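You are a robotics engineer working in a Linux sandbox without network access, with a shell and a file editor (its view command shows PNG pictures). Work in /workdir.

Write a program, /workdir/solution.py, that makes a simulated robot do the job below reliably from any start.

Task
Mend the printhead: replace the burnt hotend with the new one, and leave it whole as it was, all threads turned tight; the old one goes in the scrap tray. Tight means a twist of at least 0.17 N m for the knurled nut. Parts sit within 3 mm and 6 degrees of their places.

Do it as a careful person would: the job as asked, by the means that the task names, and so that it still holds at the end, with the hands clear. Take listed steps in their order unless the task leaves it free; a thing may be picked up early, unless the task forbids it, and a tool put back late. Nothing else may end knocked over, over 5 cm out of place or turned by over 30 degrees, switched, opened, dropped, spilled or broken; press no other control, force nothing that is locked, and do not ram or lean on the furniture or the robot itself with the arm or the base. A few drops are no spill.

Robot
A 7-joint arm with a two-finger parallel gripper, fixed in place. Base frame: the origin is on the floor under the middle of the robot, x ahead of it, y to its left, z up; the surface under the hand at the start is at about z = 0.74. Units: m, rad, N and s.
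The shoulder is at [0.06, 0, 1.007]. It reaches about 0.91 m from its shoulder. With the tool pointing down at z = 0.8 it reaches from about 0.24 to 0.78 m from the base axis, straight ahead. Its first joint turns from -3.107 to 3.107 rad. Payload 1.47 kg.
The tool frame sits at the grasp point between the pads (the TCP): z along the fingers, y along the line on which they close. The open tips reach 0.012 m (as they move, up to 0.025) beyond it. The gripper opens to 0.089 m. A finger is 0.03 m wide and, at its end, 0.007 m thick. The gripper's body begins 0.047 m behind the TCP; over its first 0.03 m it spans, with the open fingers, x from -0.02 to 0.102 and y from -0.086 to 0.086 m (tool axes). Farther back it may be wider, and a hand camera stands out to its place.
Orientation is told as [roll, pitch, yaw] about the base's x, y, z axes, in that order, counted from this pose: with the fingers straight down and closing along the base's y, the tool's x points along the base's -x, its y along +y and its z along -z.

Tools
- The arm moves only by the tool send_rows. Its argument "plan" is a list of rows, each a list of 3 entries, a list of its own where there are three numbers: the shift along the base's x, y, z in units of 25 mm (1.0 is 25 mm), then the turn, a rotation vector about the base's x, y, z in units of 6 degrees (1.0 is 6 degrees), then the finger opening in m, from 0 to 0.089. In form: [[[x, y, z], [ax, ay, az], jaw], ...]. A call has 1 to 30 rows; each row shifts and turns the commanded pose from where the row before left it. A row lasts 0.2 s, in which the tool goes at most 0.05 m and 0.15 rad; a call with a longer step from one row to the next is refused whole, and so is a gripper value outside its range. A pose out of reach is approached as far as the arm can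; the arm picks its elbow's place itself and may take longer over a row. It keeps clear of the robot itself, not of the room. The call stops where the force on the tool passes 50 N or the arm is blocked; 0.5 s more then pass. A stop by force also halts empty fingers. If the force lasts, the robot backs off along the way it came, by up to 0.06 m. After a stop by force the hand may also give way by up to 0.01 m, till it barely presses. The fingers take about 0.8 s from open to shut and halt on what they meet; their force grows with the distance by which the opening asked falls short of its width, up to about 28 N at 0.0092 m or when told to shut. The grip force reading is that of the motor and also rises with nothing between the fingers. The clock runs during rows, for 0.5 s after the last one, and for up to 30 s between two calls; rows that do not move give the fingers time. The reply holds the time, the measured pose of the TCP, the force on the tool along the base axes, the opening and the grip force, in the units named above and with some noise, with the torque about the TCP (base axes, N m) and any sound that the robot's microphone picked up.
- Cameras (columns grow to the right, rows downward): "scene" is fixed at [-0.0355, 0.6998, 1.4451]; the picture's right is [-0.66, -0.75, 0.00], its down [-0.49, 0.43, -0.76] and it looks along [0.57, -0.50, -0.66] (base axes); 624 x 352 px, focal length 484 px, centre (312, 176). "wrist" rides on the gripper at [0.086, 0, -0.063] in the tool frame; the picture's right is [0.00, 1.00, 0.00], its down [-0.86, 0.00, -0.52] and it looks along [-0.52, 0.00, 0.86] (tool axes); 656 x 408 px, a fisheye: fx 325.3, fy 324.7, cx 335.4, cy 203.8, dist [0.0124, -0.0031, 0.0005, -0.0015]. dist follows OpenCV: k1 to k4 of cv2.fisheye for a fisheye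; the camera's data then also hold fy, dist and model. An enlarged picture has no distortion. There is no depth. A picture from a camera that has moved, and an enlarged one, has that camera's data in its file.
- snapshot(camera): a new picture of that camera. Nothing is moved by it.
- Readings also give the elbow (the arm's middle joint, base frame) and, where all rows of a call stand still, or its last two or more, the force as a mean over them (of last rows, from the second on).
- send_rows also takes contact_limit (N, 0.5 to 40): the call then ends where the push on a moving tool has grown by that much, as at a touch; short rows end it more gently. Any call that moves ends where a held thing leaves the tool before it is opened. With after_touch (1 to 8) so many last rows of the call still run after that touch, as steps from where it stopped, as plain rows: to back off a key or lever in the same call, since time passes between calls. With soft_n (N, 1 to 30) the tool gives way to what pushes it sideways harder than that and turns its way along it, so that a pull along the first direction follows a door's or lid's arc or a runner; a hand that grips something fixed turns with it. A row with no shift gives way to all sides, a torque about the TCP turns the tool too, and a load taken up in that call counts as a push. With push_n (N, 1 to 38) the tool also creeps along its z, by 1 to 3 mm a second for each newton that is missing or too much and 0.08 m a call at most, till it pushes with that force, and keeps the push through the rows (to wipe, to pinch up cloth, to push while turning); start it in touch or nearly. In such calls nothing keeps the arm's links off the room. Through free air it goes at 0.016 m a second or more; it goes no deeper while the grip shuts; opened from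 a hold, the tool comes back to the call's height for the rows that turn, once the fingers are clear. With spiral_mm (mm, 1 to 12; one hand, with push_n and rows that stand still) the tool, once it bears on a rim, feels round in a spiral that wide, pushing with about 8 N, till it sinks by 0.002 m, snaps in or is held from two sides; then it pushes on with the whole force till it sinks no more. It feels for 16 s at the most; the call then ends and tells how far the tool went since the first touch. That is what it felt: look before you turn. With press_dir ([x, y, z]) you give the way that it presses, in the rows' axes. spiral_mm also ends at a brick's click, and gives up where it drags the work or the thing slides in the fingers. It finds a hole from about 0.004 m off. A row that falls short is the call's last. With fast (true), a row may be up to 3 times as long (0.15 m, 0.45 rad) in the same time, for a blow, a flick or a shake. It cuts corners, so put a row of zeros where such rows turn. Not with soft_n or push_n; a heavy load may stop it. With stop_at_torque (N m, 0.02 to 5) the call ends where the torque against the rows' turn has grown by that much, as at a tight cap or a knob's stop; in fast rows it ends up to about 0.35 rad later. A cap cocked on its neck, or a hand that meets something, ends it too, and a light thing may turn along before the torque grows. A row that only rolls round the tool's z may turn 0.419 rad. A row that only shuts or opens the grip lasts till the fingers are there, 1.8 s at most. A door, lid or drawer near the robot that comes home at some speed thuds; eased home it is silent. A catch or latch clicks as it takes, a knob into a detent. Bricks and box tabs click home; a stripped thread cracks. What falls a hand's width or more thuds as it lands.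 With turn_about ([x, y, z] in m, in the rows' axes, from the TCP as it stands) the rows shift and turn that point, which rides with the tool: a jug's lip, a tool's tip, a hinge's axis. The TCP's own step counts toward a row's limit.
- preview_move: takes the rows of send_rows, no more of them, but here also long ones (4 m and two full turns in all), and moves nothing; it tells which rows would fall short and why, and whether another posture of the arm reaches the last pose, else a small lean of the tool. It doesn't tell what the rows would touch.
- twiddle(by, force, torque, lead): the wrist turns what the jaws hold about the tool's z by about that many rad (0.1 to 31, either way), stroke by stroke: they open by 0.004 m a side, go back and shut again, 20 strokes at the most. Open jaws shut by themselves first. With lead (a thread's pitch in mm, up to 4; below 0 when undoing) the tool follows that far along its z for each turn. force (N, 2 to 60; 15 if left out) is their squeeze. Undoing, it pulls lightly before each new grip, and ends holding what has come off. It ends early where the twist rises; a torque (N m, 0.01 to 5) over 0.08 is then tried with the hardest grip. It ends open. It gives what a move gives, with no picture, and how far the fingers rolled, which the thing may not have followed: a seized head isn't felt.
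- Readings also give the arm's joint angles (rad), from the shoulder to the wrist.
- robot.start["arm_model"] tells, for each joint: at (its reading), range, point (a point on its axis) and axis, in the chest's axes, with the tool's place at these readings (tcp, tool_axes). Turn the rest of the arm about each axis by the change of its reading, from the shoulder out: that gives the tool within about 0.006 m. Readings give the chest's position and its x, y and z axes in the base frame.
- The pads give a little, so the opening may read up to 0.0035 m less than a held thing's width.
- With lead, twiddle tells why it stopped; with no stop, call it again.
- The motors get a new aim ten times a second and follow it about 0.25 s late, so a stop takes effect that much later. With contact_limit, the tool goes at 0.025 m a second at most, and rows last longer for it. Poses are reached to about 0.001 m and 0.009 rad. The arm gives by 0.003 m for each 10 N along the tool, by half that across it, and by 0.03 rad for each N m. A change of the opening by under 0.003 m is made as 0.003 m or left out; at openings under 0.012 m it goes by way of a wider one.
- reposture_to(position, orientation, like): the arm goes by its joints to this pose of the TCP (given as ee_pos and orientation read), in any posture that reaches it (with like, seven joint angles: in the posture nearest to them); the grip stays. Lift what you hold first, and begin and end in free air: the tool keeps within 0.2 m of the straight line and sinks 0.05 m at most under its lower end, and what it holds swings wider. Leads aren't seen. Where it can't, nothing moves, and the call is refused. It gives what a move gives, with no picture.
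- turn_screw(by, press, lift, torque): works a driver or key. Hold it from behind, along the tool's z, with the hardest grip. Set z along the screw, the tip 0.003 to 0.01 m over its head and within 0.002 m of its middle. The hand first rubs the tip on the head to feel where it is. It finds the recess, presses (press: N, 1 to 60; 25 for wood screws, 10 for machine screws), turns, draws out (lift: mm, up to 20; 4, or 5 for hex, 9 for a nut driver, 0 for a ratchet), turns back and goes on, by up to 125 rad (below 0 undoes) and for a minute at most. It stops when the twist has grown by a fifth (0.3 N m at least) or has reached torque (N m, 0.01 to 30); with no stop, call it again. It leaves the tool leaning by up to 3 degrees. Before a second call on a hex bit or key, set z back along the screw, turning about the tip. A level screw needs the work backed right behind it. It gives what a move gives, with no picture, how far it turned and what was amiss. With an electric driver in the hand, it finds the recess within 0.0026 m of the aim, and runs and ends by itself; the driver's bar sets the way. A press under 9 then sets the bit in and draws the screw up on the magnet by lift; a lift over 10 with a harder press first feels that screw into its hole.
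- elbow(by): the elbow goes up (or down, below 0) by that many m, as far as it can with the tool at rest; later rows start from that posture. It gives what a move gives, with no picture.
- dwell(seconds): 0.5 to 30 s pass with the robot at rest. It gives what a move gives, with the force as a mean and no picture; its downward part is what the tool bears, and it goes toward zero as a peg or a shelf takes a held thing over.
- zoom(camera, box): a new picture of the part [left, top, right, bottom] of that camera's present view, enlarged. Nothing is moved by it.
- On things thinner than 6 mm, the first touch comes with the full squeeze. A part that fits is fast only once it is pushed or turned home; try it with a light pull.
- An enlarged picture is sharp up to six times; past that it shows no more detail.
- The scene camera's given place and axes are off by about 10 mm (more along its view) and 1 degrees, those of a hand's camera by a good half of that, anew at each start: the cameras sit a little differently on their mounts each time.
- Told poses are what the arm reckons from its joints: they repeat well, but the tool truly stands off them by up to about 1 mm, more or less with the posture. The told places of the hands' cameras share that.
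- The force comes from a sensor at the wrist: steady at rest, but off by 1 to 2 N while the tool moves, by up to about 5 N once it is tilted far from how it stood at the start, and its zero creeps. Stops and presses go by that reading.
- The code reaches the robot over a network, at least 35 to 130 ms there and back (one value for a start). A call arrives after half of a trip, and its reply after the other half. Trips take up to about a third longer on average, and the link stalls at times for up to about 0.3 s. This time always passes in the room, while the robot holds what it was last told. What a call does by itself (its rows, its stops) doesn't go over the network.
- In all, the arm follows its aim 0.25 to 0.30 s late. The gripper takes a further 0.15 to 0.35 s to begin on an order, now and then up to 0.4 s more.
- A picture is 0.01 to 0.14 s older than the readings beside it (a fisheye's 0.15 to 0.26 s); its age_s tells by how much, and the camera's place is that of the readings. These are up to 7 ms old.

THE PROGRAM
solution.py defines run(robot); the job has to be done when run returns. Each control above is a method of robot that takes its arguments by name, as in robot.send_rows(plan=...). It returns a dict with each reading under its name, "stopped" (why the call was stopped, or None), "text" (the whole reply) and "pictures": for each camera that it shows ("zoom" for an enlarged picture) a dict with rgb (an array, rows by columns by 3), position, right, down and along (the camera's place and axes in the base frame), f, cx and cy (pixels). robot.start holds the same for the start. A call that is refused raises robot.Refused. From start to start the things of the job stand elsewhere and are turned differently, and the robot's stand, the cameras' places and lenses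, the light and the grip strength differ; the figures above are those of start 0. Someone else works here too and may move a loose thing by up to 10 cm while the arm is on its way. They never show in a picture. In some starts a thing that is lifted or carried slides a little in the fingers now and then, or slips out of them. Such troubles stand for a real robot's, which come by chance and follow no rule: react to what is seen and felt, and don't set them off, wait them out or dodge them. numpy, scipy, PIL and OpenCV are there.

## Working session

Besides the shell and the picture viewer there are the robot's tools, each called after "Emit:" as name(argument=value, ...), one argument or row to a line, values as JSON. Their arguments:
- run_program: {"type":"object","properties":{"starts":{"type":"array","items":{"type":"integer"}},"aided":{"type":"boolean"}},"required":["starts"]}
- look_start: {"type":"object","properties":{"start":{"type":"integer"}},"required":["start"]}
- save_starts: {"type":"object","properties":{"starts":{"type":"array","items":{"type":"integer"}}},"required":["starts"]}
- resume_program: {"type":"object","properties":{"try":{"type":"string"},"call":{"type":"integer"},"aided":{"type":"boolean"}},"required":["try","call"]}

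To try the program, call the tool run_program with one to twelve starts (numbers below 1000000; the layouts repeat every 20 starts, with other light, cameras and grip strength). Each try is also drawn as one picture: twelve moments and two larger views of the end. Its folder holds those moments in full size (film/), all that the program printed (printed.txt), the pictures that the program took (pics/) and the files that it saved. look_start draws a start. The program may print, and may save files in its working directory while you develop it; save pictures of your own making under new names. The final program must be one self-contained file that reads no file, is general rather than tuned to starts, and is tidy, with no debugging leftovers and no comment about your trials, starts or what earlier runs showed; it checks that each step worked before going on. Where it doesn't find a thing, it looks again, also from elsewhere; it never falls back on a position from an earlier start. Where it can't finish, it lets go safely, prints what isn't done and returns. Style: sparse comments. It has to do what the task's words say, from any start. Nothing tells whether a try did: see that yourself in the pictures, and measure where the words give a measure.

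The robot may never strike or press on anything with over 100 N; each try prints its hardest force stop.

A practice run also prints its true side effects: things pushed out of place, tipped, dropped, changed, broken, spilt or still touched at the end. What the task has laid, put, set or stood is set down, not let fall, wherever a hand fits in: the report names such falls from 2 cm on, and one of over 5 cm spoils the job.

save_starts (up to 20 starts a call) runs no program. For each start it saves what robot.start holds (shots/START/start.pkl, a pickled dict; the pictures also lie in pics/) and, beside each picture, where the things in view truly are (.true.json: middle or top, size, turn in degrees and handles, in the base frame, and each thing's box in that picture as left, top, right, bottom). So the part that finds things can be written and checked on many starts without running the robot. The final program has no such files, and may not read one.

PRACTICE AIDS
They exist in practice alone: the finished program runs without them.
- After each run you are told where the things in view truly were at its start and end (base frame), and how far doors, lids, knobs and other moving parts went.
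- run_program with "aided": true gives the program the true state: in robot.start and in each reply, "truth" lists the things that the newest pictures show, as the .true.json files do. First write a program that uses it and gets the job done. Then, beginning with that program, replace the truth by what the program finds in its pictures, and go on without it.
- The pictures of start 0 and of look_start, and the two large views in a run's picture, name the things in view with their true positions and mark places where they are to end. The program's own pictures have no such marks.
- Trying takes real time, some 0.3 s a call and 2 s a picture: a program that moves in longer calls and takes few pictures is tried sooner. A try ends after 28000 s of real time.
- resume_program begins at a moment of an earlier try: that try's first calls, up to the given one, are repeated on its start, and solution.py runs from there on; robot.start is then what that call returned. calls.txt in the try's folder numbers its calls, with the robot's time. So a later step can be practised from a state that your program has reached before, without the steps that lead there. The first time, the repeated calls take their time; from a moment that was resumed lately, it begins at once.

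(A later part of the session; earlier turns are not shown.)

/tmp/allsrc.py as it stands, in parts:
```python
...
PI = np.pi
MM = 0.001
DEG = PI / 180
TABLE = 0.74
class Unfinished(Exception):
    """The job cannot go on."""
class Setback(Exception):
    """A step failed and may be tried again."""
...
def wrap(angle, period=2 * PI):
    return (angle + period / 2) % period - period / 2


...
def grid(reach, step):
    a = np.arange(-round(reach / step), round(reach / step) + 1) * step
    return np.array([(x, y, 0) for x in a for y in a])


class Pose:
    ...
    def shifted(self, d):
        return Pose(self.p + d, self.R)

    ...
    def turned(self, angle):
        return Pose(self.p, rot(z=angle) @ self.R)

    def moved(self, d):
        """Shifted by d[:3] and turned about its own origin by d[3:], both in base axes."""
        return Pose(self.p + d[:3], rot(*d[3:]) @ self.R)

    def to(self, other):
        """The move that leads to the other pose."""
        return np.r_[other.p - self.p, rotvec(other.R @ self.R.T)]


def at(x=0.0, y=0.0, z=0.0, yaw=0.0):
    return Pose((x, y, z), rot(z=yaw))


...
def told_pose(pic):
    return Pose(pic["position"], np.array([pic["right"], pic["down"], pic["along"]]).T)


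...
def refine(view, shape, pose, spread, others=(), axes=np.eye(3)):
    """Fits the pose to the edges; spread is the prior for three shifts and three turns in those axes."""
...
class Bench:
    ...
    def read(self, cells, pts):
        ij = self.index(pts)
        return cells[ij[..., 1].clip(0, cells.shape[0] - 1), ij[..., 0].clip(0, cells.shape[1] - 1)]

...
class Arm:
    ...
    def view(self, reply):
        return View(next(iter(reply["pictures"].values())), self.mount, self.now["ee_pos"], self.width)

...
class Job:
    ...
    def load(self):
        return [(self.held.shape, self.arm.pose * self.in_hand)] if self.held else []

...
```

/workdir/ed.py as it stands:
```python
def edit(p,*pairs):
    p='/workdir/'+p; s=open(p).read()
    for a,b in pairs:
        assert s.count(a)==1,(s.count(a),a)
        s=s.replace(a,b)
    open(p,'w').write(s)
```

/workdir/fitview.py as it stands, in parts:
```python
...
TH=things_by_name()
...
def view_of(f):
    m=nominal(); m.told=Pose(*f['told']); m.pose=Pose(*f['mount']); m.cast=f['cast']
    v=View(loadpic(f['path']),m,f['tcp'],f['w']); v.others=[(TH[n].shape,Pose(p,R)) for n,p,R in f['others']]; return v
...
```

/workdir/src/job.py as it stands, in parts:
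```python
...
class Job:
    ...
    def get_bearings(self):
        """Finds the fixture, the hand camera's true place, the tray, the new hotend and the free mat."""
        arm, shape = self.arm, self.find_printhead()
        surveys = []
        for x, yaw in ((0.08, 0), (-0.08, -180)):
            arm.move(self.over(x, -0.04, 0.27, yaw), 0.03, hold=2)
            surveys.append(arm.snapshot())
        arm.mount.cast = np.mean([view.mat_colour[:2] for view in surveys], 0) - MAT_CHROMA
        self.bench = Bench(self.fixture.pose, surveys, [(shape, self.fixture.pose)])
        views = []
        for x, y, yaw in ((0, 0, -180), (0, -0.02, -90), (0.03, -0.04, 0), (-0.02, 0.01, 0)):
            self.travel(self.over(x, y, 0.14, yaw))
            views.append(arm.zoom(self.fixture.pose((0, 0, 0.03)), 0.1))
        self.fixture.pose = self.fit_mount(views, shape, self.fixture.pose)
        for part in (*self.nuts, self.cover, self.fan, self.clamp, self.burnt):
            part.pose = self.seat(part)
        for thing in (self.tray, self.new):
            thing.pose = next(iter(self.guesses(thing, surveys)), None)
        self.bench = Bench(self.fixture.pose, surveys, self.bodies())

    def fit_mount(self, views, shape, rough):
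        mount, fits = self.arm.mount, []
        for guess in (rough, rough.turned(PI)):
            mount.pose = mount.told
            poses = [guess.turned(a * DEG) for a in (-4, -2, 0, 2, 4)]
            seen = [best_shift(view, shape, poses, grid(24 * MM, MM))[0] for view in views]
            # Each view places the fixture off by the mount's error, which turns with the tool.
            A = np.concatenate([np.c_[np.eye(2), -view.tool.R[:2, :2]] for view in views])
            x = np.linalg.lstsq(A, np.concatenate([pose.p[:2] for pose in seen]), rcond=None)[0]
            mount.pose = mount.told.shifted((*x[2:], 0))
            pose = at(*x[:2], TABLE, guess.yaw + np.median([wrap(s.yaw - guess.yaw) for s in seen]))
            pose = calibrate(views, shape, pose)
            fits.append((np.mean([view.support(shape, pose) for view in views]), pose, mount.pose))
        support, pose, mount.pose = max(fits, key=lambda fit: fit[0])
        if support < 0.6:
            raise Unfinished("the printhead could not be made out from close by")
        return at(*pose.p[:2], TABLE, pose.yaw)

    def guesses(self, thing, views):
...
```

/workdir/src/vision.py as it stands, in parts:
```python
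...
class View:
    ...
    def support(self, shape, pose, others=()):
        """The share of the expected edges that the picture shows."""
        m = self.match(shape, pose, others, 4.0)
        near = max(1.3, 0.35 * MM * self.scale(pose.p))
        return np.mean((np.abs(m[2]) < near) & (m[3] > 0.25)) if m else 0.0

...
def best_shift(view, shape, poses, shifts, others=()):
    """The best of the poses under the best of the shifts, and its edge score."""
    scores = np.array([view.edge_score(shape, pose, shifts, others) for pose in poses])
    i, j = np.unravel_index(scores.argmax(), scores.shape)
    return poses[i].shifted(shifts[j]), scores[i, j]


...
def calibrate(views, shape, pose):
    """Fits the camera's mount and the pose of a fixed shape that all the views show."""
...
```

View /tmp/fit.png

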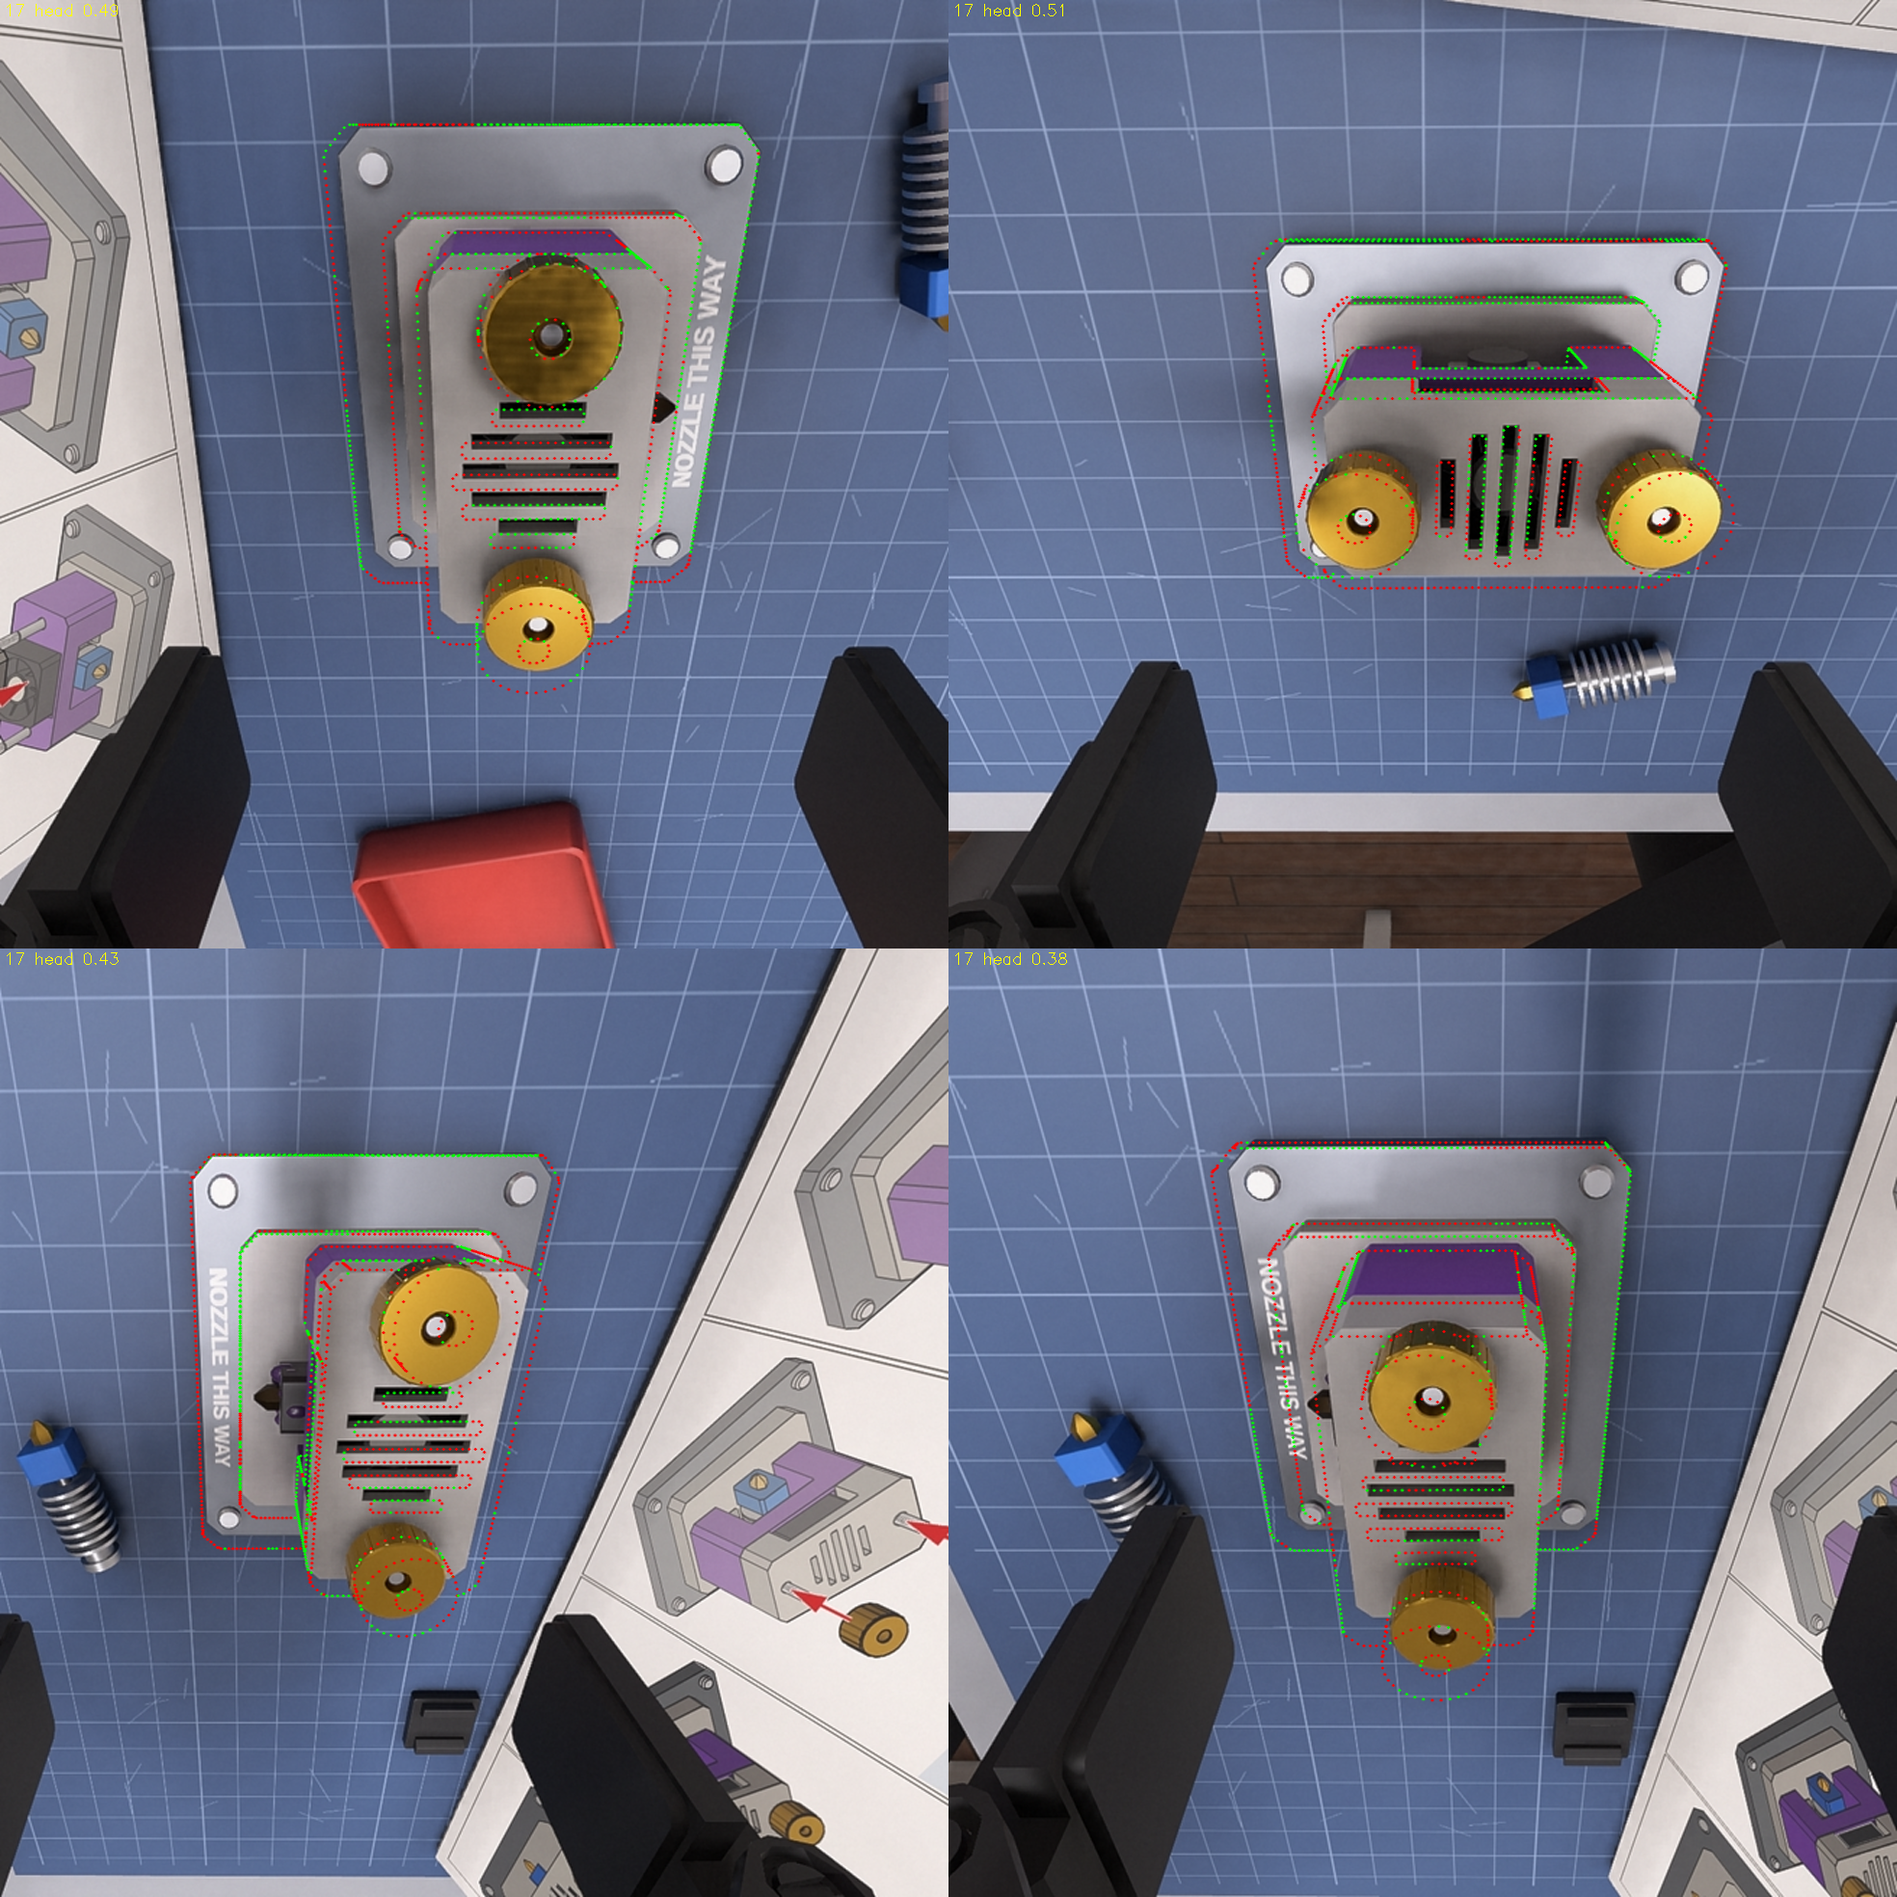

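```bash
cd /workdir && python3 - <<'E'
from ed import edit
edit('src/job.py',('''        mount, fits = self.arm.mount, []
        for guess in (rough, rough.turned(PI)):
            mount.pose = mount.told
            poses = [guess.turned(a * DEG) for a in (-4, -2, 0, 2, 4)]
            seen = [best_shift(view, shape, poses, grid(24 * MM, MM))[0] for view in views]
            # Each view places the fixture off by the mount's error, which turns with the tool.
            A = np.concatenate([np.c_[np.eye(2), -view.tool.R[:2, :2]] for view in views])
            x = np.linalg.lstsq(A, np.concatenate([pose.p[:2] for pose in seen]), rcond=None)[0]
            mount.pose = mount.told.shifted((*x[2:], 0))
            pose = at(*x[:2], TABLE, guess.yaw + np.median([wrap(s.yaw - guess.yaw) for s in seen]))
            pose = calibrate(views, shape, pose)
            fits.append((np.mean([view.support(shape, pose) for view in views]), pose, mount.pose))
        support, pose, mount.pose = max(fits, key=lambda fit: fit[0])
        if support < 0.6:
            raise Unfinished("the printhead could not be made out from close by")
        return at(*pose.p[:2], TABLE, pose.yaw)
''','''XX'''),
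('''        self.fixture.pose = self.fit_mount(views, shape, self.fixture.pose)
''','''        support, self.fixture.pose = fit_mount(views, shape, self.fixture.pose)
        if support < 0.7:
            raise Setback("the printhead could not be made out from close by")
'''),
('''    def fit_mount(self, views, shape, rough):
XX
''',''))
s=open('src/vision.py').read()
s+='''

def fit_mount(views, shape, rough):
    """Calibrates the views' mount, starting from the likeliest heights; gives the support and the shape's pose."""
    mount, starts, fits = views[0].mount, [], []
    poses = [rough.turned(a * DEG) for a in (-3, 0, 3)]
    # Each view places the shape off by the mount's error, which turns with the tool.
    A = np.concatenate([np.c_[np.eye(2), -view.tool.R[:2, :2]] for view in views])
    for dz in np.arange(-21, 22, 3) * MM:
        mount.pose = mount.told.shifted((0, 0, dz))
        seen, scores = zip(*(best_shift(view, shape, poses, grid(30 * MM, 1.5 * MM)) for view in views))
        x = np.linalg.lstsq(A, np.concatenate([pose.p[:2] for pose in seen]), rcond=None)[0]
        yaw = rough.yaw + np.median([wrap(pose.yaw - rough.yaw) for pose in seen])
        starts.append((sum(scores), at(*x[:2], TABLE, yaw), mount.told.shifted((*x[2:], dz))))
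    for _, pose, mount.pose in sorted(starts, key=lambda s: -s[0])[:3]:
        for turn in (0, PI, PI):
            pose = calibrate(views, shape, pose.turned(turn))
            fits.append((np.mean([view.support(shape, pose) for view in views]), pose, mount.pose))
    support, pose, mount.pose = max(fits, key=lambda fit: fit[0])
    return support, at(*pose.p[:2], TABLE, pose.yaw)
'''
open('src/vision.py','w').write(s)
E
cat > t10.py <<'E'
from fitview import *
import re
runs=[r for r in sorted(os.listdir('runs')) if r[:3] in('019','020')]
rng=np.random.default_rng(int(sys.argv[1]))
for r in runs[int(sys.argv[2])::2]:
    F=[f for f in fits(r) if f['name']=='head'][:4]
    V=[view_of(f) for f in F]; m=V[0].mount
    for v in V: v.mount=m
    p=Pose(*F[0]['pose']); rough=p.moved(np.r_[rng.uniform(-.012,.012,2),0,0,0,rng.uniform(-3,3)*DEG])
    t=time.time(); s,pose=fit_mount(V,TH['head'].shape,rough); t=time.time()-t
    print(r,round(s,3),[round(float(v.support(TH['head'].shape,pose)),2) for v in V],(pose.p*1e3).round(1),round(pose.yaw/DEG,2),'d',(m.told.to(m.pose)[:3]*1e3).round(1),(m.told.to(m.pose)[3:]/DEG).round(2),round(t,1),flush=True)
E
(python3 t10.py 0 0 > /tmp/a.txt & python3 t10.py 0 1 > /tmp/b.txt; wait); cat /tmp/a.txt /tmp/b.txt
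```

```text
019_start1 0.826 [0.87, 0.69, 0.84, 0.9] [314.5 484.8 740. ] -45.24 d [-5.9  2.2  2. ] [0.6  1.01 0.19] 10.1
019_start4 0.892 [0.93, 0.8, 0.91, 0.93] [349.8 519.6 740. ] -45.25 d [ 2.5  3.3 -6. ] [ 0.42 -0.42  0.52] 9.3
020_start10 0.891 [0.92, 0.83, 0.9, 0.91] [243.9 484.1 740. ] -44.99 d [-1.4  5.6  9.9] [-0.29  0.87  0.2 ] 9.4
020_start12 0.903 [0.93, 0.88, 0.9, 0.91] [ 413.6 -243.8  740. ] -134.95 d [-9.  -1.6  3. ] [-0.6   0.38  0.08] 8.8
020_start17 0.89 [0.93, 0.91, 0.9, 0.82] [515.1 119.6 740. ] -90.31 d [ 1.3  5.8 -2.3] [-0.31  0.56  0.17] 9.0
020_start2 0.809 [0.89, 0.93, 0.71, 0.69] [465.  219.9 740. ] -89.46 d [-3.2  2.6 -5.4] [-0.28  0.56 -1.2 ] 9.5
020_start5 0.882 [0.9, 0.79, 0.92, 0.9] [244.9 484.7 740. ] -45.04 d [ 2.2  1.4 -6.2] [ 0.22 -0.36 -0.38] 9.8
020_start7 0.881 [0.9, 0.83, 0.88, 0.92] [464.9 169.3 740. ] -90.25 d [-1.3  0.5  4.1] [0.81 0.33 0.55] 9.8
019_start11 0.901 [0.92, 0.88, 0.9, 0.89] [208.9 519.9 740. ] -44.89 d [-0.6  0.2  4. ] [-0.5   0.06 -0.18] 10.1
019_start9 0.897 [0.9, 0.87, 0.89, 0.91] [465.3 119.5 740. ] -90.37 d [-5.7  1.9 -5.6] [0.17 0.91 0.01] 9.2
020_start11 0.878 [0.89, 0.81, 0.9, 0.91] [208.9 519.7 740. ] -45.15 d [-0.7  0.5  3.7] [-0.49  0.06  0.11] 9.3
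020_start15 0.908 [0.88, 0.92, 0.91, 0.92] [464.7 170.2 740. ] -89.68 d [ -7.9 -11.    7.2] [ 0.21  0.7  -0.08] 9.0
020_start19 0.918 [0.94, 0.91, 0.91, 0.92] [664.9  18.5 740. ] -90.05 d [  6.3   0.3 -12.3] [-0.23  0.26 -0.07] 8.7
020_start3 0.914 [0.95, 0.86, 0.92, 0.93] [173.2 555.3 740. ] -45.04 d [ -8.7  -5.2 -10.1] [0.6  0.11 0.29] 8.9
020_start6 0.886 [0.92, 0.81, 0.9, 0.91] [ 413.9 -244.3  740. ] -135.05 d [ 1.4  3.8 -3.3] [ 0.08  0.31 -0.27] 9.1
020_start8 0.895 [0.92, 0.84, 0.9, 0.9] [464.6 268.8 740. ] -90.23 d [ 7.  -0.6 -2.4] [-0.15  0.62 -0.63] 9.4
```

```bash
cd /workdir && cat > t11.py <<'E'
from fitview import *
for r in sys.argv[1:]:
    F=[f for f in fits(r) if f['name']=='head'][:4]
    V=[view_of(f) for f in F]; m=V[0].mount
    for v in V: v.mount=m
    sh=TH['head'].shape
    s,pose=fit_mount(V,sh,Pose(*F[0]['pose']))
    print(r,s)
    for v in V:
        p=refine(v,sh,pose,(3*MM,3*MM,3*MM,.001,.001,.03))
        p2=refine(v,sh,pose,(3*MM,3*MM,3*MM,.03,.03,.03))
        print('  ',(pose.to(p)[:3]*1e3).round(2),round(pose.to(p)[5]/DEG,2),round(v.support(sh,p),2),'|',(pose.to(p2)[:3]*1e3).round(2),(pose.to(p2)[3:]/DEG).round(2),round(v.support(sh,p2),2), 'age',v.pic.get('age_s'), ((v.tool*m.told).p*1e3-np.array(v.pic['position'])*1e3).round(1))
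E
python3 t11.py 020_start2 019_start1 020_start12; head -22 runs/020_start2/log.txt | cut -c1-220
```

```text
020_start2 0.8102809800127471
   [ 0.01  0.1  -0.32] 0.01 0.88 | [-0.01  0.09 -0.33] [-0.01  0.06  0.01] 0.89 age 0.202 [-1.  -1.9 -0. ]
   [0.03 0.02 0.24] -0.04 0.94 | [ 0.02 -0.01  0.23] [-0.04  0.03 -0.04] 0.93 age 0.222 [ 0.9 -2.8  0.2]
   [ 0.51  0.22 -0.12] -0.11 0.9 | [ 0.71  0.43 -0.01] [ 0.29 -0.39 -0.08] 0.89 age 0.195 [ 2.  -0.7  0.5]
   [-0.33 -0.77 -1.02] 0.0 0.92 | [-0.35 -0.8  -1.01] [-0.06  0.08  0.  ] 0.92 age 0.211 [ 1.8 -0.7 -0.3]
019_start1 0.8264212760913936
   [-0.05 -0.06 -0.05] 0.02 0.88 | [-0.08  0.01  0.07] [0.2  0.08 0.04] 0.9 age 0.22 [-2.6 -0.5 -0.1]
   [-0.31  0.52  0.63] 0.15 0.84 | [-0.42  0.58  0.82] [0.07 0.21 0.09] 0.85 age 0.204 [-1.3 -2.   0.6]
   [0.07 0.03 0.17] -0.07 0.87 | [0.09 0.15 0.17] [ 0.27 -0.02 -0.02] 0.87 age 0.219 [ 0.5 -0.9 -0. ]
   [ 0.03 -0.03  0.02] 0.03 0.9 | [-0.03 -0.04  0.03] [-0.05  0.11  0.04] 0.9 age 0.195 [ 0.2 -0.9  0.2]
020_start12 0.9035229933505159
   [ 0.07 -0.08  0.11] 0.01 0.93 | [ 0.05 -0.06  0.1 ] [0.04 0.04 0.02] 0.92 age 0.193 [1.3 0.3 0.2]
   [-0.17  0.   -0.23] -0.09 0.9 | [-0.27 -0.01 -0.05] [ 0.04  0.19 -0.08] 0.91 age 0.182 [ 0.7  3.1 -0.2]
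   [0.1  0.21 0.44] -0.0 0.92 | [0.23 0.1  0.42] [-0.1  -0.17 -0.01] 0.89 age 0.181 [-2.   3.  -0.3]
   [-0.13 -0.1  -0.33] 0.05 0.93 | [-0.28 -0.2  -0.29] [-0.11  0.26  0.06] 0.92 age 0.203 [-1.7  3.  -0.1]
===== get_bearings
  1  {'n': 2, 'd': [0.0, 0.0, 44.1]} t2.9 [0.2052,0.3093,1.0598] [-0.002,-0.002,-0.002] [0.0,-0.4,-0.4] 0.0887 0.1 0.01 j3,7 0.024 -2.018 
  2 reposture_to {'position': [0.3557135213740374, 0.22396520483211596, 1.03], 'orientation': [0, 0, -1.4835298641951804], 'like': [0.5619163926639827, 0, 0, 1.9, 0, 1.4, -1.0961463967306297]} t4.9 [0.3561,0.2238,1.0299]
  3  {'n': 2, 'd': [0.0, 0.0, 0.0]} t5.9 [0.3557,0.224,1.0299] [-0.002,-0.004,-1.482] [-0.2,0.2,0.1] 0.0887 0.1 0.0 j3,7 -0.033 -1.0 
  5  {'n': 6, 'd': [61.8, -85.0, -20.0]} t8.7 [0.4173,0.1389,1.0097] [-0.002,0.0,-1.567] [-0.1,0.1,0.1] 0.0887 0.0 0.0 j3,7 -0.183 -1.152 
  7  {'n': 25, 'd': [0.0, 160.0, 0.0]} t14.4 [0.4176,0.3002,1.0097] [0.002,-0.003,1.571] [0.0,-0.2,0.2] 0.0887 0.2 0.0 j3,7 0.272 2.258 
  9  {'n': 7, 'd': [40.0, -80.0, -60.0]} t16.6 [0.458,0.2198,0.9503] [0.004,-0.003,1.571] [-0.1,0.1,0.1] 0.0887 0.1 0.0 j3,7 0.175 2.066 
  10  {'contact_limit': 8, 'n': 8, 'd': [0.0, 0.0, -70.0]} t20.3 [0.4575,0.2206,0.8798] [0.002,-0.003,1.571] [-0.1,-0.3,0.2] 0.0887 0.0 0.01 j3,7 0.178 2.084 
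  12  {'n': 13, 'd': [-20.0, -1.6, 0.2]} t23.6 [0.4373,0.2191,0.8804] [-0.002,0.003,3.14] [0.0,-0.1,0.0] 0.0887 0.1 -0.01 j3,7 0.258 0.529 
  14  {'n': 13, 'd': [-20.0, -30.0, 0.0]} t27.0 [0.4163,0.1894,0.8807] [-0.003,0.002,-1.572] [0.2,0.1,0.4] 0.0887 0.1 0.0 j3,7 0.241 -1.11 
  16  {'n': 6, 'd': [50.0, 50.0, 0.0]} t28.9 [0.4663,0.2395,0.88] [-0.003,0.004,-1.572] [0.0,-0.3,-0.1] 0.0887 0.0 0.0 j3,7 0.265 -1.011 
    fit#17 head support 0.89 colour 0.49 [465.0, 219.9, 740.0] yaw -89.5 tilt 0.0 fx [-0.9, 7.5, -0.0] yaw 0.5 tilt 0.0
    fit#17 head support 0.93 colour 0.77 [465.0, 219.9, 740.0] yaw -89.5 tilt 0.0 fx [-0.9, 7.5, -0.0] yaw 0.5 tilt 0.0
    fit#17 head support 0.71 colour 0.69 [465.0, 219.9, 740.0] yaw -89.5 tilt 0.0 fx [-0.9, 7.5, -0.0] yaw 0.5 tilt 0.0
    fit#17 head support 0.69 colour 0.49 [465.0, 219.9, 740.0] yaw -89.5 tilt 0.0 fx [-0.9, 7.5, -0.0] yaw 0.5 tilt 0.0
    fit#17 head support 0.67 colour 0.49 [465.0, 219.9, 740.0] yaw 90.4 tilt 0.0 fx [-0.9, 7.5, -0.0] yaw -179.6 tilt 0.0
    fit#17 head support 0.80 colour 0.77 [465.0, 219.9, 740.0] yaw 90.4 tilt 0.0 fx [-0.9, 7.5, -0.0] yaw -179.6 tilt 0.0
    fit#17 head support 0.61 colour 0.68 [465.0, 219.9, 740.0] yaw 90.4 tilt 0.0 fx [-0.9, 7.5, -0.0] yaw -179.6 tilt 0.0
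    fit#17 head support 0.55 colour 0.50 [465.0, 219.9, 740.0] yaw 90.4 tilt 0.0 fx [-0.9, 7.5, -0.0] yaw -179.6 tilt 0.0
== saved 1 call 17
===== take_off nut
  18  {'n': 5, 'd': [-2.2, -52.1, -10.0]} t35.3 [0.4642,0.1863,0.8703] [0.0,0.004,-1.566] [-0.1,0.0,-0.1] 0.0355 0.1 0.01 j3,7 0.223 -1.138 
```

```bash
cd /workdir && cat > t12.py <<'E'
from fitview import *
for r in sys.argv[1:]:
    F={f['n']:f for f in fits(r)}; rows=[]
    for n,f in F.items():
        j=json.load(open(f['path'][:-4]+'.json'))
        told=Pose(*f['told']); R=told_pose(j).R@told.R.T
        rows.append((n,R,np.array(j['position'])-f['tcp']))
    A=np.concatenate([np.c_[np.eye(3),R] for n,R,d in rows]); b=np.concatenate([d for n,R,d in rows])
    x=np.linalg.lstsq(np.r_[A,0.01*np.eye(6)[5:]],np.r_[b,[0.01*-0.063]],rcond=None)[0]; res=(b-A@x).reshape(-1,3)*1e3
    print(r,len(rows),'c,m',(x*1e3).round(2),'rms',res.std(0).round(2),'max',np.abs(res).max(0).round(2))
    print('   ',[(n,e.round(1).tolist()) for (n,_,_),e in zip(rows,res) if np.abs(e).max()>0.55][:8])
E
python3 t12.py 020_start2 019_start1 020_start12 020_start6 020_start17;  cat runs/020_start2/pics/014_zoom.json | head -c 900
```

```text
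020_start2 129 c,m [ -0.36   1.34  -0.38  86.14  -0.05 -63.3 ] rms [0.17 0.17 0.18] max [0.47 0.49 0.57]
    [(508, [0.3, -0.0, -0.6]), (768, [-0.1, -0.0, 0.6]), (790, [0.3, -0.1, 0.6])]
019_start1 67 c,m [  1.12   0.79  -0.43  86.22  -0.09 -63.29] rms [0.15 0.16 0.15] max [0.36 0.45 0.38]
    []
020_start12 56 c,m [  0.26  -1.59  -0.15  86.09   0.06 -63.22] rms [0.14 0.16 0.19] max [0.39 0.42 0.42]
    []
020_start6 65 c,m [ -0.89  -0.74  -0.54  86.25   0.   -63.37] rms [0.14 0.18 0.18] max [0.41 0.72 0.45]
    [(308, [0.2, -0.7, 0.4])]
020_start17 59 c,m [ -0.11  -1.13  -0.06  86.13   0.08 -63.04] rms [0.17 0.17 0.17] max [0.37 0.38 0.45]
    []
{"position": [0.4573, 0.1356, 0.9425], "right": [-1.0, -0.0002, 0.0038], "down": [0.0019, 0.8545, 0.5194], "along": [-0.0033, 0.5194, -0.8545], "f": 492.8, "cx": 337.3, "cy": 395.6, "age_s": 0.202}
```

```bash
cd /workdir && awk '/===== mount fan$/,/===== mount fan cover/' runs/020_start2/log.txt | cut -c1-200 | sed -e "s/'contact_limit'/cl/" | head -60
```

```text
===== mount fan
  408  {'n': 11, 'd': [-109.7, 92.2, -34.3]} t562.4 [0.356,0.311,0.8054] [0.002,0.0,-1.56] [0.9,-0.6,1.0] 0.0512 0.1 0.0 j3,7 0.03 -0.764 
    fit#409 fan support 0.77 colour 1.00 [356.3, 311.8, 739.9] yaw -89.3 tilt 0.0 fx [-92.9, -107.8, -0.1] yaw 0.2 tilt 0.0
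  410  {'n': 1, 'd': [0.2, 0.9, -8.0]} t563.5 [0.3558,0.312,0.7981] [0.002,0.0,-1.56] [0.9,-0.4,1.2] 0.0512 0.0 0.0 j3,7 0.03 -0.761 
  411  {cl: 6, 'n': 7, 'd': [0.0, 0.0, -27.0]} t565.5 [0.3559,0.3118,0.771] [0.002,0.0,-1.56] [0.9,-0.5,1.2] 0.0512 0.1 0.0 j3,7 0.031 -0.757 
    fit#412 fan support 0.73 colour 0.91 [356.1, 311.7, 739.8] yaw -89.2 tilt 0.0 fx [-92.8, -108.0, -0.2] yaw 0.2 tilt 0.0
  413  {'n': 1, 'd': [0.0, 0.0, 0.0]} t567.9 [0.3558,0.3117,0.7711] [0.002,0.0,-1.56] [0.6,-0.6,1.2] 0.0399 27.8 0.0 j3,7 0.031 -0.756 
  414  {'n': 4, 'd': [0.0, 0.0, 6.0]} t569.3 [0.3557,0.3115,0.7767] [0.002,0.0,-1.56] [0.7,-0.2,0.6] 0.0399 27.4 0.0 j3,7 0.033 -0.757 
  415  {'n': 1, 'd': [0.0, 0.0, 2.1]} t570.1 [0.356,0.3115,0.7789] [0.002,0.0,-1.56] [0.8,-0.3,0.7] 0.0399 27.9 -0.01 j3,7 0.033 -0.757 
  416  {'n': 11, 'd': [108.6, -91.9, 77.0]} t573.0 [0.4654,0.2195,0.8562] [0.002,0.0,-1.56] [0.8,-0.2,0.9] 0.0399 27.6 0.0 j3,7 -0.08 -1.094 
  417  {cl: 8, 'n': 4, 'd': [0.0, 0.0, -27.0]} t574.9 [0.4648,0.2196,0.8288] [0.002,0.0,-1.56] [0.8,-0.3,0.8] 0.0399 27.2 0.0 j3,7 -0.075 -1.098 
    fit#418 fan (held) support 0.85 colour 0.47 [464.8, 218.3, 796.0] yaw -89.2 tilt 0.1 fx [1.6, -0.2, 56.0] yaw 0.3 tilt 0.1
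  419  {'n': 1, 'd': [0.0, 1.3, -3.3]} t576.0 [0.4651,0.2213,0.8256] [0.002,0.0,-1.56] [0.8,-0.3,0.8] 0.0399 27.6 0.0 j3,7 -0.073 -1.096 
  420  {cl: 4, 'n': 10, 'd': [0.0, 0.0, -9.8]} t578.2 [0.4652,0.2214,0.821] [0.002,0.0,-1.56] [0.7,-0.5,1.6] 0.0399 27.9 0.0 j3,7 -0.072 -1.096 ['stopped in row 8: the force on the tool c
  421  {'n': 2, 'd': [0.0, 0.0, 4.8]} t579.2 [0.4648,0.221,0.8259] [0.002,0.0,-1.56] [0.7,-0.4,0.7] 0.0399 28.0 -0.01 j3,7 -0.072 -1.096 
    fit#422 fan (held) support 0.92 colour 0.47 [464.8, 220.0, 793.4] yaw -88.9 tilt 0.2 fx [-0.1, -0.2, 53.4] yaw 0.5 tilt 0.2
  423  {'n': 1, 'd': [-0.2, -0.3, -0.3]} t580.3 [0.4648,0.2212,0.8248] [0.002,0.0,-1.572] [0.6,-0.4,0.6] 0.0399 27.9 -0.01 j3,7 -0.072 -1.084 
  424  {cl: 4, 'n': 10, 'd': [0.0, 0.0, -9.3]} t582.4 [0.4646,0.2209,0.8211] [0.002,0.0,-1.572] [0.6,-0.2,1.2] 0.0399 27.7 0.0 j3,7 -0.07 -1.084 ['stopped in row 7: the force on the tool 
  425  {'n': 2, 'd': [0.0, 0.0, 4.4]} t583.4 [0.4644,0.2208,0.8249] [0.002,0.0,-1.572] [0.8,-0.3,0.5] 0.0399 28.0 0.0 j3,7 -0.07 -1.082 
    fit#426 fan (held) support 0.94 colour 0.47 [464.4, 220.1, 792.6] yaw -89.6 tilt 0.4 fx [-0.2, -0.5, 52.6] yaw -0.1 tilt 0.4
  427  {'n': 1, 'd': [0.8, -0.1, -0.3]} t584.5 [0.4654,0.2206,0.825] [0.0,-0.012,-1.573] [0.7,-0.5,0.7] 0.0399 27.6 -0.01 j3,7 -0.073 -1.07 
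  428  {cl: 4, 'n': 10, 'd': [0.0, 0.0, -9.7]} t586.3 [0.4659,0.221,0.8214] [0.0,-0.012,-1.573] [0.4,-0.4,1.5] 0.0399 27.6 0.0 j3,7 -0.072 -1.072 ['stopped in row 6: the force on the tool
  429  {'n': 2, 'd': [0.0, 0.0, 3.9]} t587.4 [0.4655,0.2208,0.8253] [0.0,-0.012,-1.573] [0.8,-0.4,0.7] 0.0399 27.5 0.0 j3,7 -0.072 -1.07 
    fit#430 fan (held) support 0.89 colour 0.47 [465.4, 219.3, 792.7] yaw -89.3 tilt 0.6 fx [0.6, 0.4, 52.7] yaw 0.1 tilt 0.6
  431  {'n': 1, 'd': [-0.9, 0.5, 0.3]} t588.4 [0.4649,0.2214,0.8251] [0.002,0.002,-1.581] [0.8,-0.4,0.8] 0.0399 27.9 0.0 j3,7 -0.07 -1.073 
  432  {cl: 4, 'n': 10, 'd': [0.0, 0.0, -9.5]} t590.4 [0.4649,0.2214,0.8208] [0.002,0.0,-1.581] [0.8,-0.6,1.2] 0.0399 28.0 0.0 j3,7 -0.068 -1.075 ['stopped in row 7: the force on the tool
  433  {'n': 2, 'd': [0.0, 0.0, 4.8]} t591.4 [0.4645,0.2212,0.8252] [0.002,0.0,-1.581] [0.8,-0.4,0.5] 0.0399 27.6 -0.01 j3,7 -0.068 -1.073 
    fit#434 fan (held) support 0.90 colour 0.47 [464.5, 220.3, 792.8] yaw -89.8 tilt 0.2 fx [-0.4, -0.5, 52.8] yaw -0.4 tilt 0.2
  435  {'n': 1, 'd': [-0.4, -0.5, -0.1]} t592.5 [0.4645,0.2213,0.8252] [-0.005,-0.005,-1.573] [0.7,-0.3,0.5] 0.0399 28.5 0.0 j3,7 -0.066 -1.08 
  436  {'n': 1, 'd': [-0.0, -0.3, 0.2]} t593.3 [0.4645,0.2198,0.826] [-0.005,-0.005,-1.573] [0.7,-0.7,0.6] 0.0399 27.0 -0.01 j3,7 -0.068 -1.082 
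  437  {'n': 1, 'd': [-0.0, 0.7, -0.3]} t594.1 [0.4639,0.2211,0.8259] [0.001,0.0,-1.573] [0.9,-0.5,0.6] 0.0399 27.8 0.0 j3,7 -0.066 -1.08 
  438  {'n': 1, 'd': [0.3, -0.1, -0.3]} t594.9 [0.4646,0.2213,0.8247] [0.001,0.0,-1.573] [0.6,-0.2,0.7] 0.0399 27.7 0.0 j3,7 -0.066 -1.08 
  439  {'n': 1, 'd': [-0.1, -0.2, 0.4]} t595.8 [0.4645,0.2206,0.8259] [0.007,-0.007,-1.581] [0.5,-0.4,0.9] 0.0399 27.7 0.01 j3,7 -0.068 -1.061 
  440  {'n': 1, 'd': [-0.0, 0.2, -0.2]} t596.6 [0.4644,0.2204,0.8257] [-0.005,-0.005,-1.572] [0.6,-0.4,0.9] 0.0399 27.7 -0.01 j3,7 -0.066 -1.082 
  441  {cl: 4, 'n': 11, 'd': [0.0, 0.0, -10.3]} t599.1 [0.4651,0.2207,0.821] [0.0,0.0,-1.573] [0.5,-0.7,1.5] 0.0399 27.3 0.0 j3,7 -0.065 -1.084 ['stopped in row 9: the force on the tool c
  442  {'n': 2, 'd': [0.0, 0.0, 4.4]} t600.1 [0.4648,0.2204,0.8249] [-0.002,-0.002,-1.573] [0.8,-0.4,0.8] 0.0399 27.8 0.0 j3,7 -0.065 -1.084 
    fit#443 fan (held) support 0.88 colour 0.47 [464.7, 219.3, 792.3] yaw -89.2 tilt 0.1 fx [0.6, -0.3, 52.3] yaw 0.2 tilt 0.1
  444  {'n': 1, 'd': [-0.1, -0.2, 0.2]} t601.2 [0.4646,0.2205,0.8261] [-0.001,-0.002,-1.581] [0.7,-0.2,0.7] 0.0399 28.0 0.0 j3,7 -0.065 -1.073 
  445  {'n': 1, 'd': [0.3, 0.0, -0.4]} t602.0 [0.4649,0.2207,0.8247] [-0.002,-0.002,-1.576] [0.6,-0.2,0.7] 0.0399 27.6 0.0 j3,7 -0.065 -1.079 
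  446  {cl: 4, 'n': 10, 'd': [0.0, 0.0, -9.1]} t604.5 [0.4651,0.2207,0.8209] [0.003,0.002,-1.573] [0.6,-0.4,1.6] 0.0399 27.4 0.0 j3,7 -0.061 -1.086 ['stopped in row 9: the force on the to
  447  {'n': 2, 'd': [0.0, 0.0, 4.7]} t605.5 [0.4649,0.2205,0.8257] [-0.004,-0.003,-1.573] [0.7,-0.3,1.2] 0.0399 27.8 0.0 j3,7 -0.061 -1.082 
    fit#448 fan (held) support 0.86 colour 0.47 [464.7, 219.3, 793.0] yaw -89.2 tilt 0.3 fx [0.7, -0.3, 53.0] yaw 0.3 tilt 0.3
  449  {'n': 1, 'd': [0.8, 0.4, 0.1]} t606.6 [0.4657,0.2211,0.8257] [-0.003,-0.004,-1.581] [0.7,-0.3,0.6] 0.0399 27.7 -0.01 j3,7 -0.063 -1.073 
  450  {cl: 4, 'n': 11, 'd': [0.0, 0.0, -10.0]} t608.9 [0.4658,0.2213,0.8212] [-0.003,-0.004,-1.581] [0.8,-0.3,1.5] 0.0399 27.7 0.0 j3,7 -0.061 -1.075 ['stopped in row 9: the force on the
  451  {'n': 2, 'd': [0.0, 0.0, 4.5]} t609.9 [0.4655,0.221,0.8252] [-0.005,-0.004,-1.581] [0.9,-0.4,0.8] 0.0399 27.8 0.0 j3,7 -0.061 -1.073 
    fit#452 fan (held) support 0.90 colour 0.47 [465.3, 219.8, 792.6] yaw -89.6 tilt 0.3 fx [0.1, 0.3, 52.6] yaw -0.2 tilt 0.3
  453  {'n': 1, 'd': [-0.3, 0.5, -0.1]} t611.0 [0.4653,0.2218,0.8251] [-0.003,-0.004,-1.581] [0.5,-0.2,0.8] 0.0399 27.5 -0.01 j3,7 -0.059 -1.072 
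  454  {cl: 4, 'n': 10, 'd': [0.0, 0.0, -9.5]} t613.4 [0.4654,0.2218,0.8211] [-0.003,-0.002,-1.581] [0.6,-0.7,1.9] 0.0399 27.9 0.0 j3,7 -0.059 -1.073 ['stopped in row 9: the force on the 
  455  {'n': 2, 'd': [0.0, 0.0, 4.5]} t614.4 [0.4651,0.2218,0.8251] [-0.005,-0.004,-1.581] [0.7,-0.5,0.7] 0.0399 28.5 0.0 j3,7 -0.058 -1.072 
    fit#456 fan (held) support 0.90 colour 0.47 [464.9, 220.8, 792.6] yaw -89.7 tilt 0.2 fx [-0.9, -0.1, 52.6] yaw -0.2 tilt 0.2
  457  {'n': 1, 'd': [-0.8, -0.1, -0.1]} t615.5 [0.4645,0.2213,0.825] [-0.004,-0.004,-1.573] [0.8,-0.2,1.0] 0.0399 28.0 0.0 j3,7 -0.058 -1.08 
  458  {'n': 1, 'd': [0.1, 0.3, 0.4]} t616.3 [0.4644,0.2215,0.8259] [-0.004,-0.004,-1.573] [0.7,-0.2,0.9] 0.0399 27.7 0.0 j3,7 -0.058 -1.08 
  459  {'n': 1, 'd': [0.1, 0.1, -0.2]} t617.1 [0.4645,0.2215,0.8259] [-0.003,-0.003,-1.581] [0.7,-0.3,0.7] 0.0399 28.1 0.0 j3,7 -0.058 -1.072 
  460  {cl: 4, 'n': 11, 'd': [0.0, 0.0, -10.4]} t619.2 [0.465,0.2217,0.8212] [-0.003,-0.002,-1.581] [0.4,-0.4,1.5] 0.0399 27.8 0.0 j3,7 -0.058 -1.073 ['stopped in row 8: the force on the 
  461  {'n': 2, 'd': [0.0, 0.0, 4.3]} t620.3 [0.4651,0.2215,0.8252] [-0.005,-0.003,-1.581] [0.6,-0.3,0.8] 0.0399 27.6 0.0 j3,7 -0.058 -1.072 
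    fit#462 fan (held) support 0.92 colour 0.47 [464.9, 220.5, 792.7] yaw -89.7 tilt 0.2 fx [-0.6, -0.1, 52.7] yaw -0.2 tilt 0.2
  463  {'n': 1, 'd': [-0.9, -0.8, -0.0]} t621.4 [0.4643,0.2212,0.8251] [0.002,-0.01,-1.573] [0.5,-0.2,0.7] 0.0399 27.8 -0.01 j3,7 -0.058 -1.066 
  464  {'n': 1, 'd': [-0.1, -0.2, 0.3]} t622.2 [0.4636,0.2203,0.8263] [-0.003,-0.002,-1.581] [0.8,-0.4,0.9] 0.0399 27.6 0.0 j3,7 -0.056 -1.072 
  465  {'n': 1, 'd': [0.3, 0.4, -0.5]} t623.0 [0.4643,0.2208,0.8248] [-0.005,-0.004,-1.581] [0.5,-0.4,0.9] 0.0399 28.1 0.0 j3,7 -0.056 -1.072 
  466  {cl: 4, 'n': 10, 'd': [0.0, 0.0, -9.3]} t625.1 [0.4648,0.2211,0.8213] [-0.003,-0.004,-1.581] [0.7,-0.2,1.7] 0.0399 27.7 0.01 j3,7 -0.056 -1.073 ['stopped in row 7: the force on the
```

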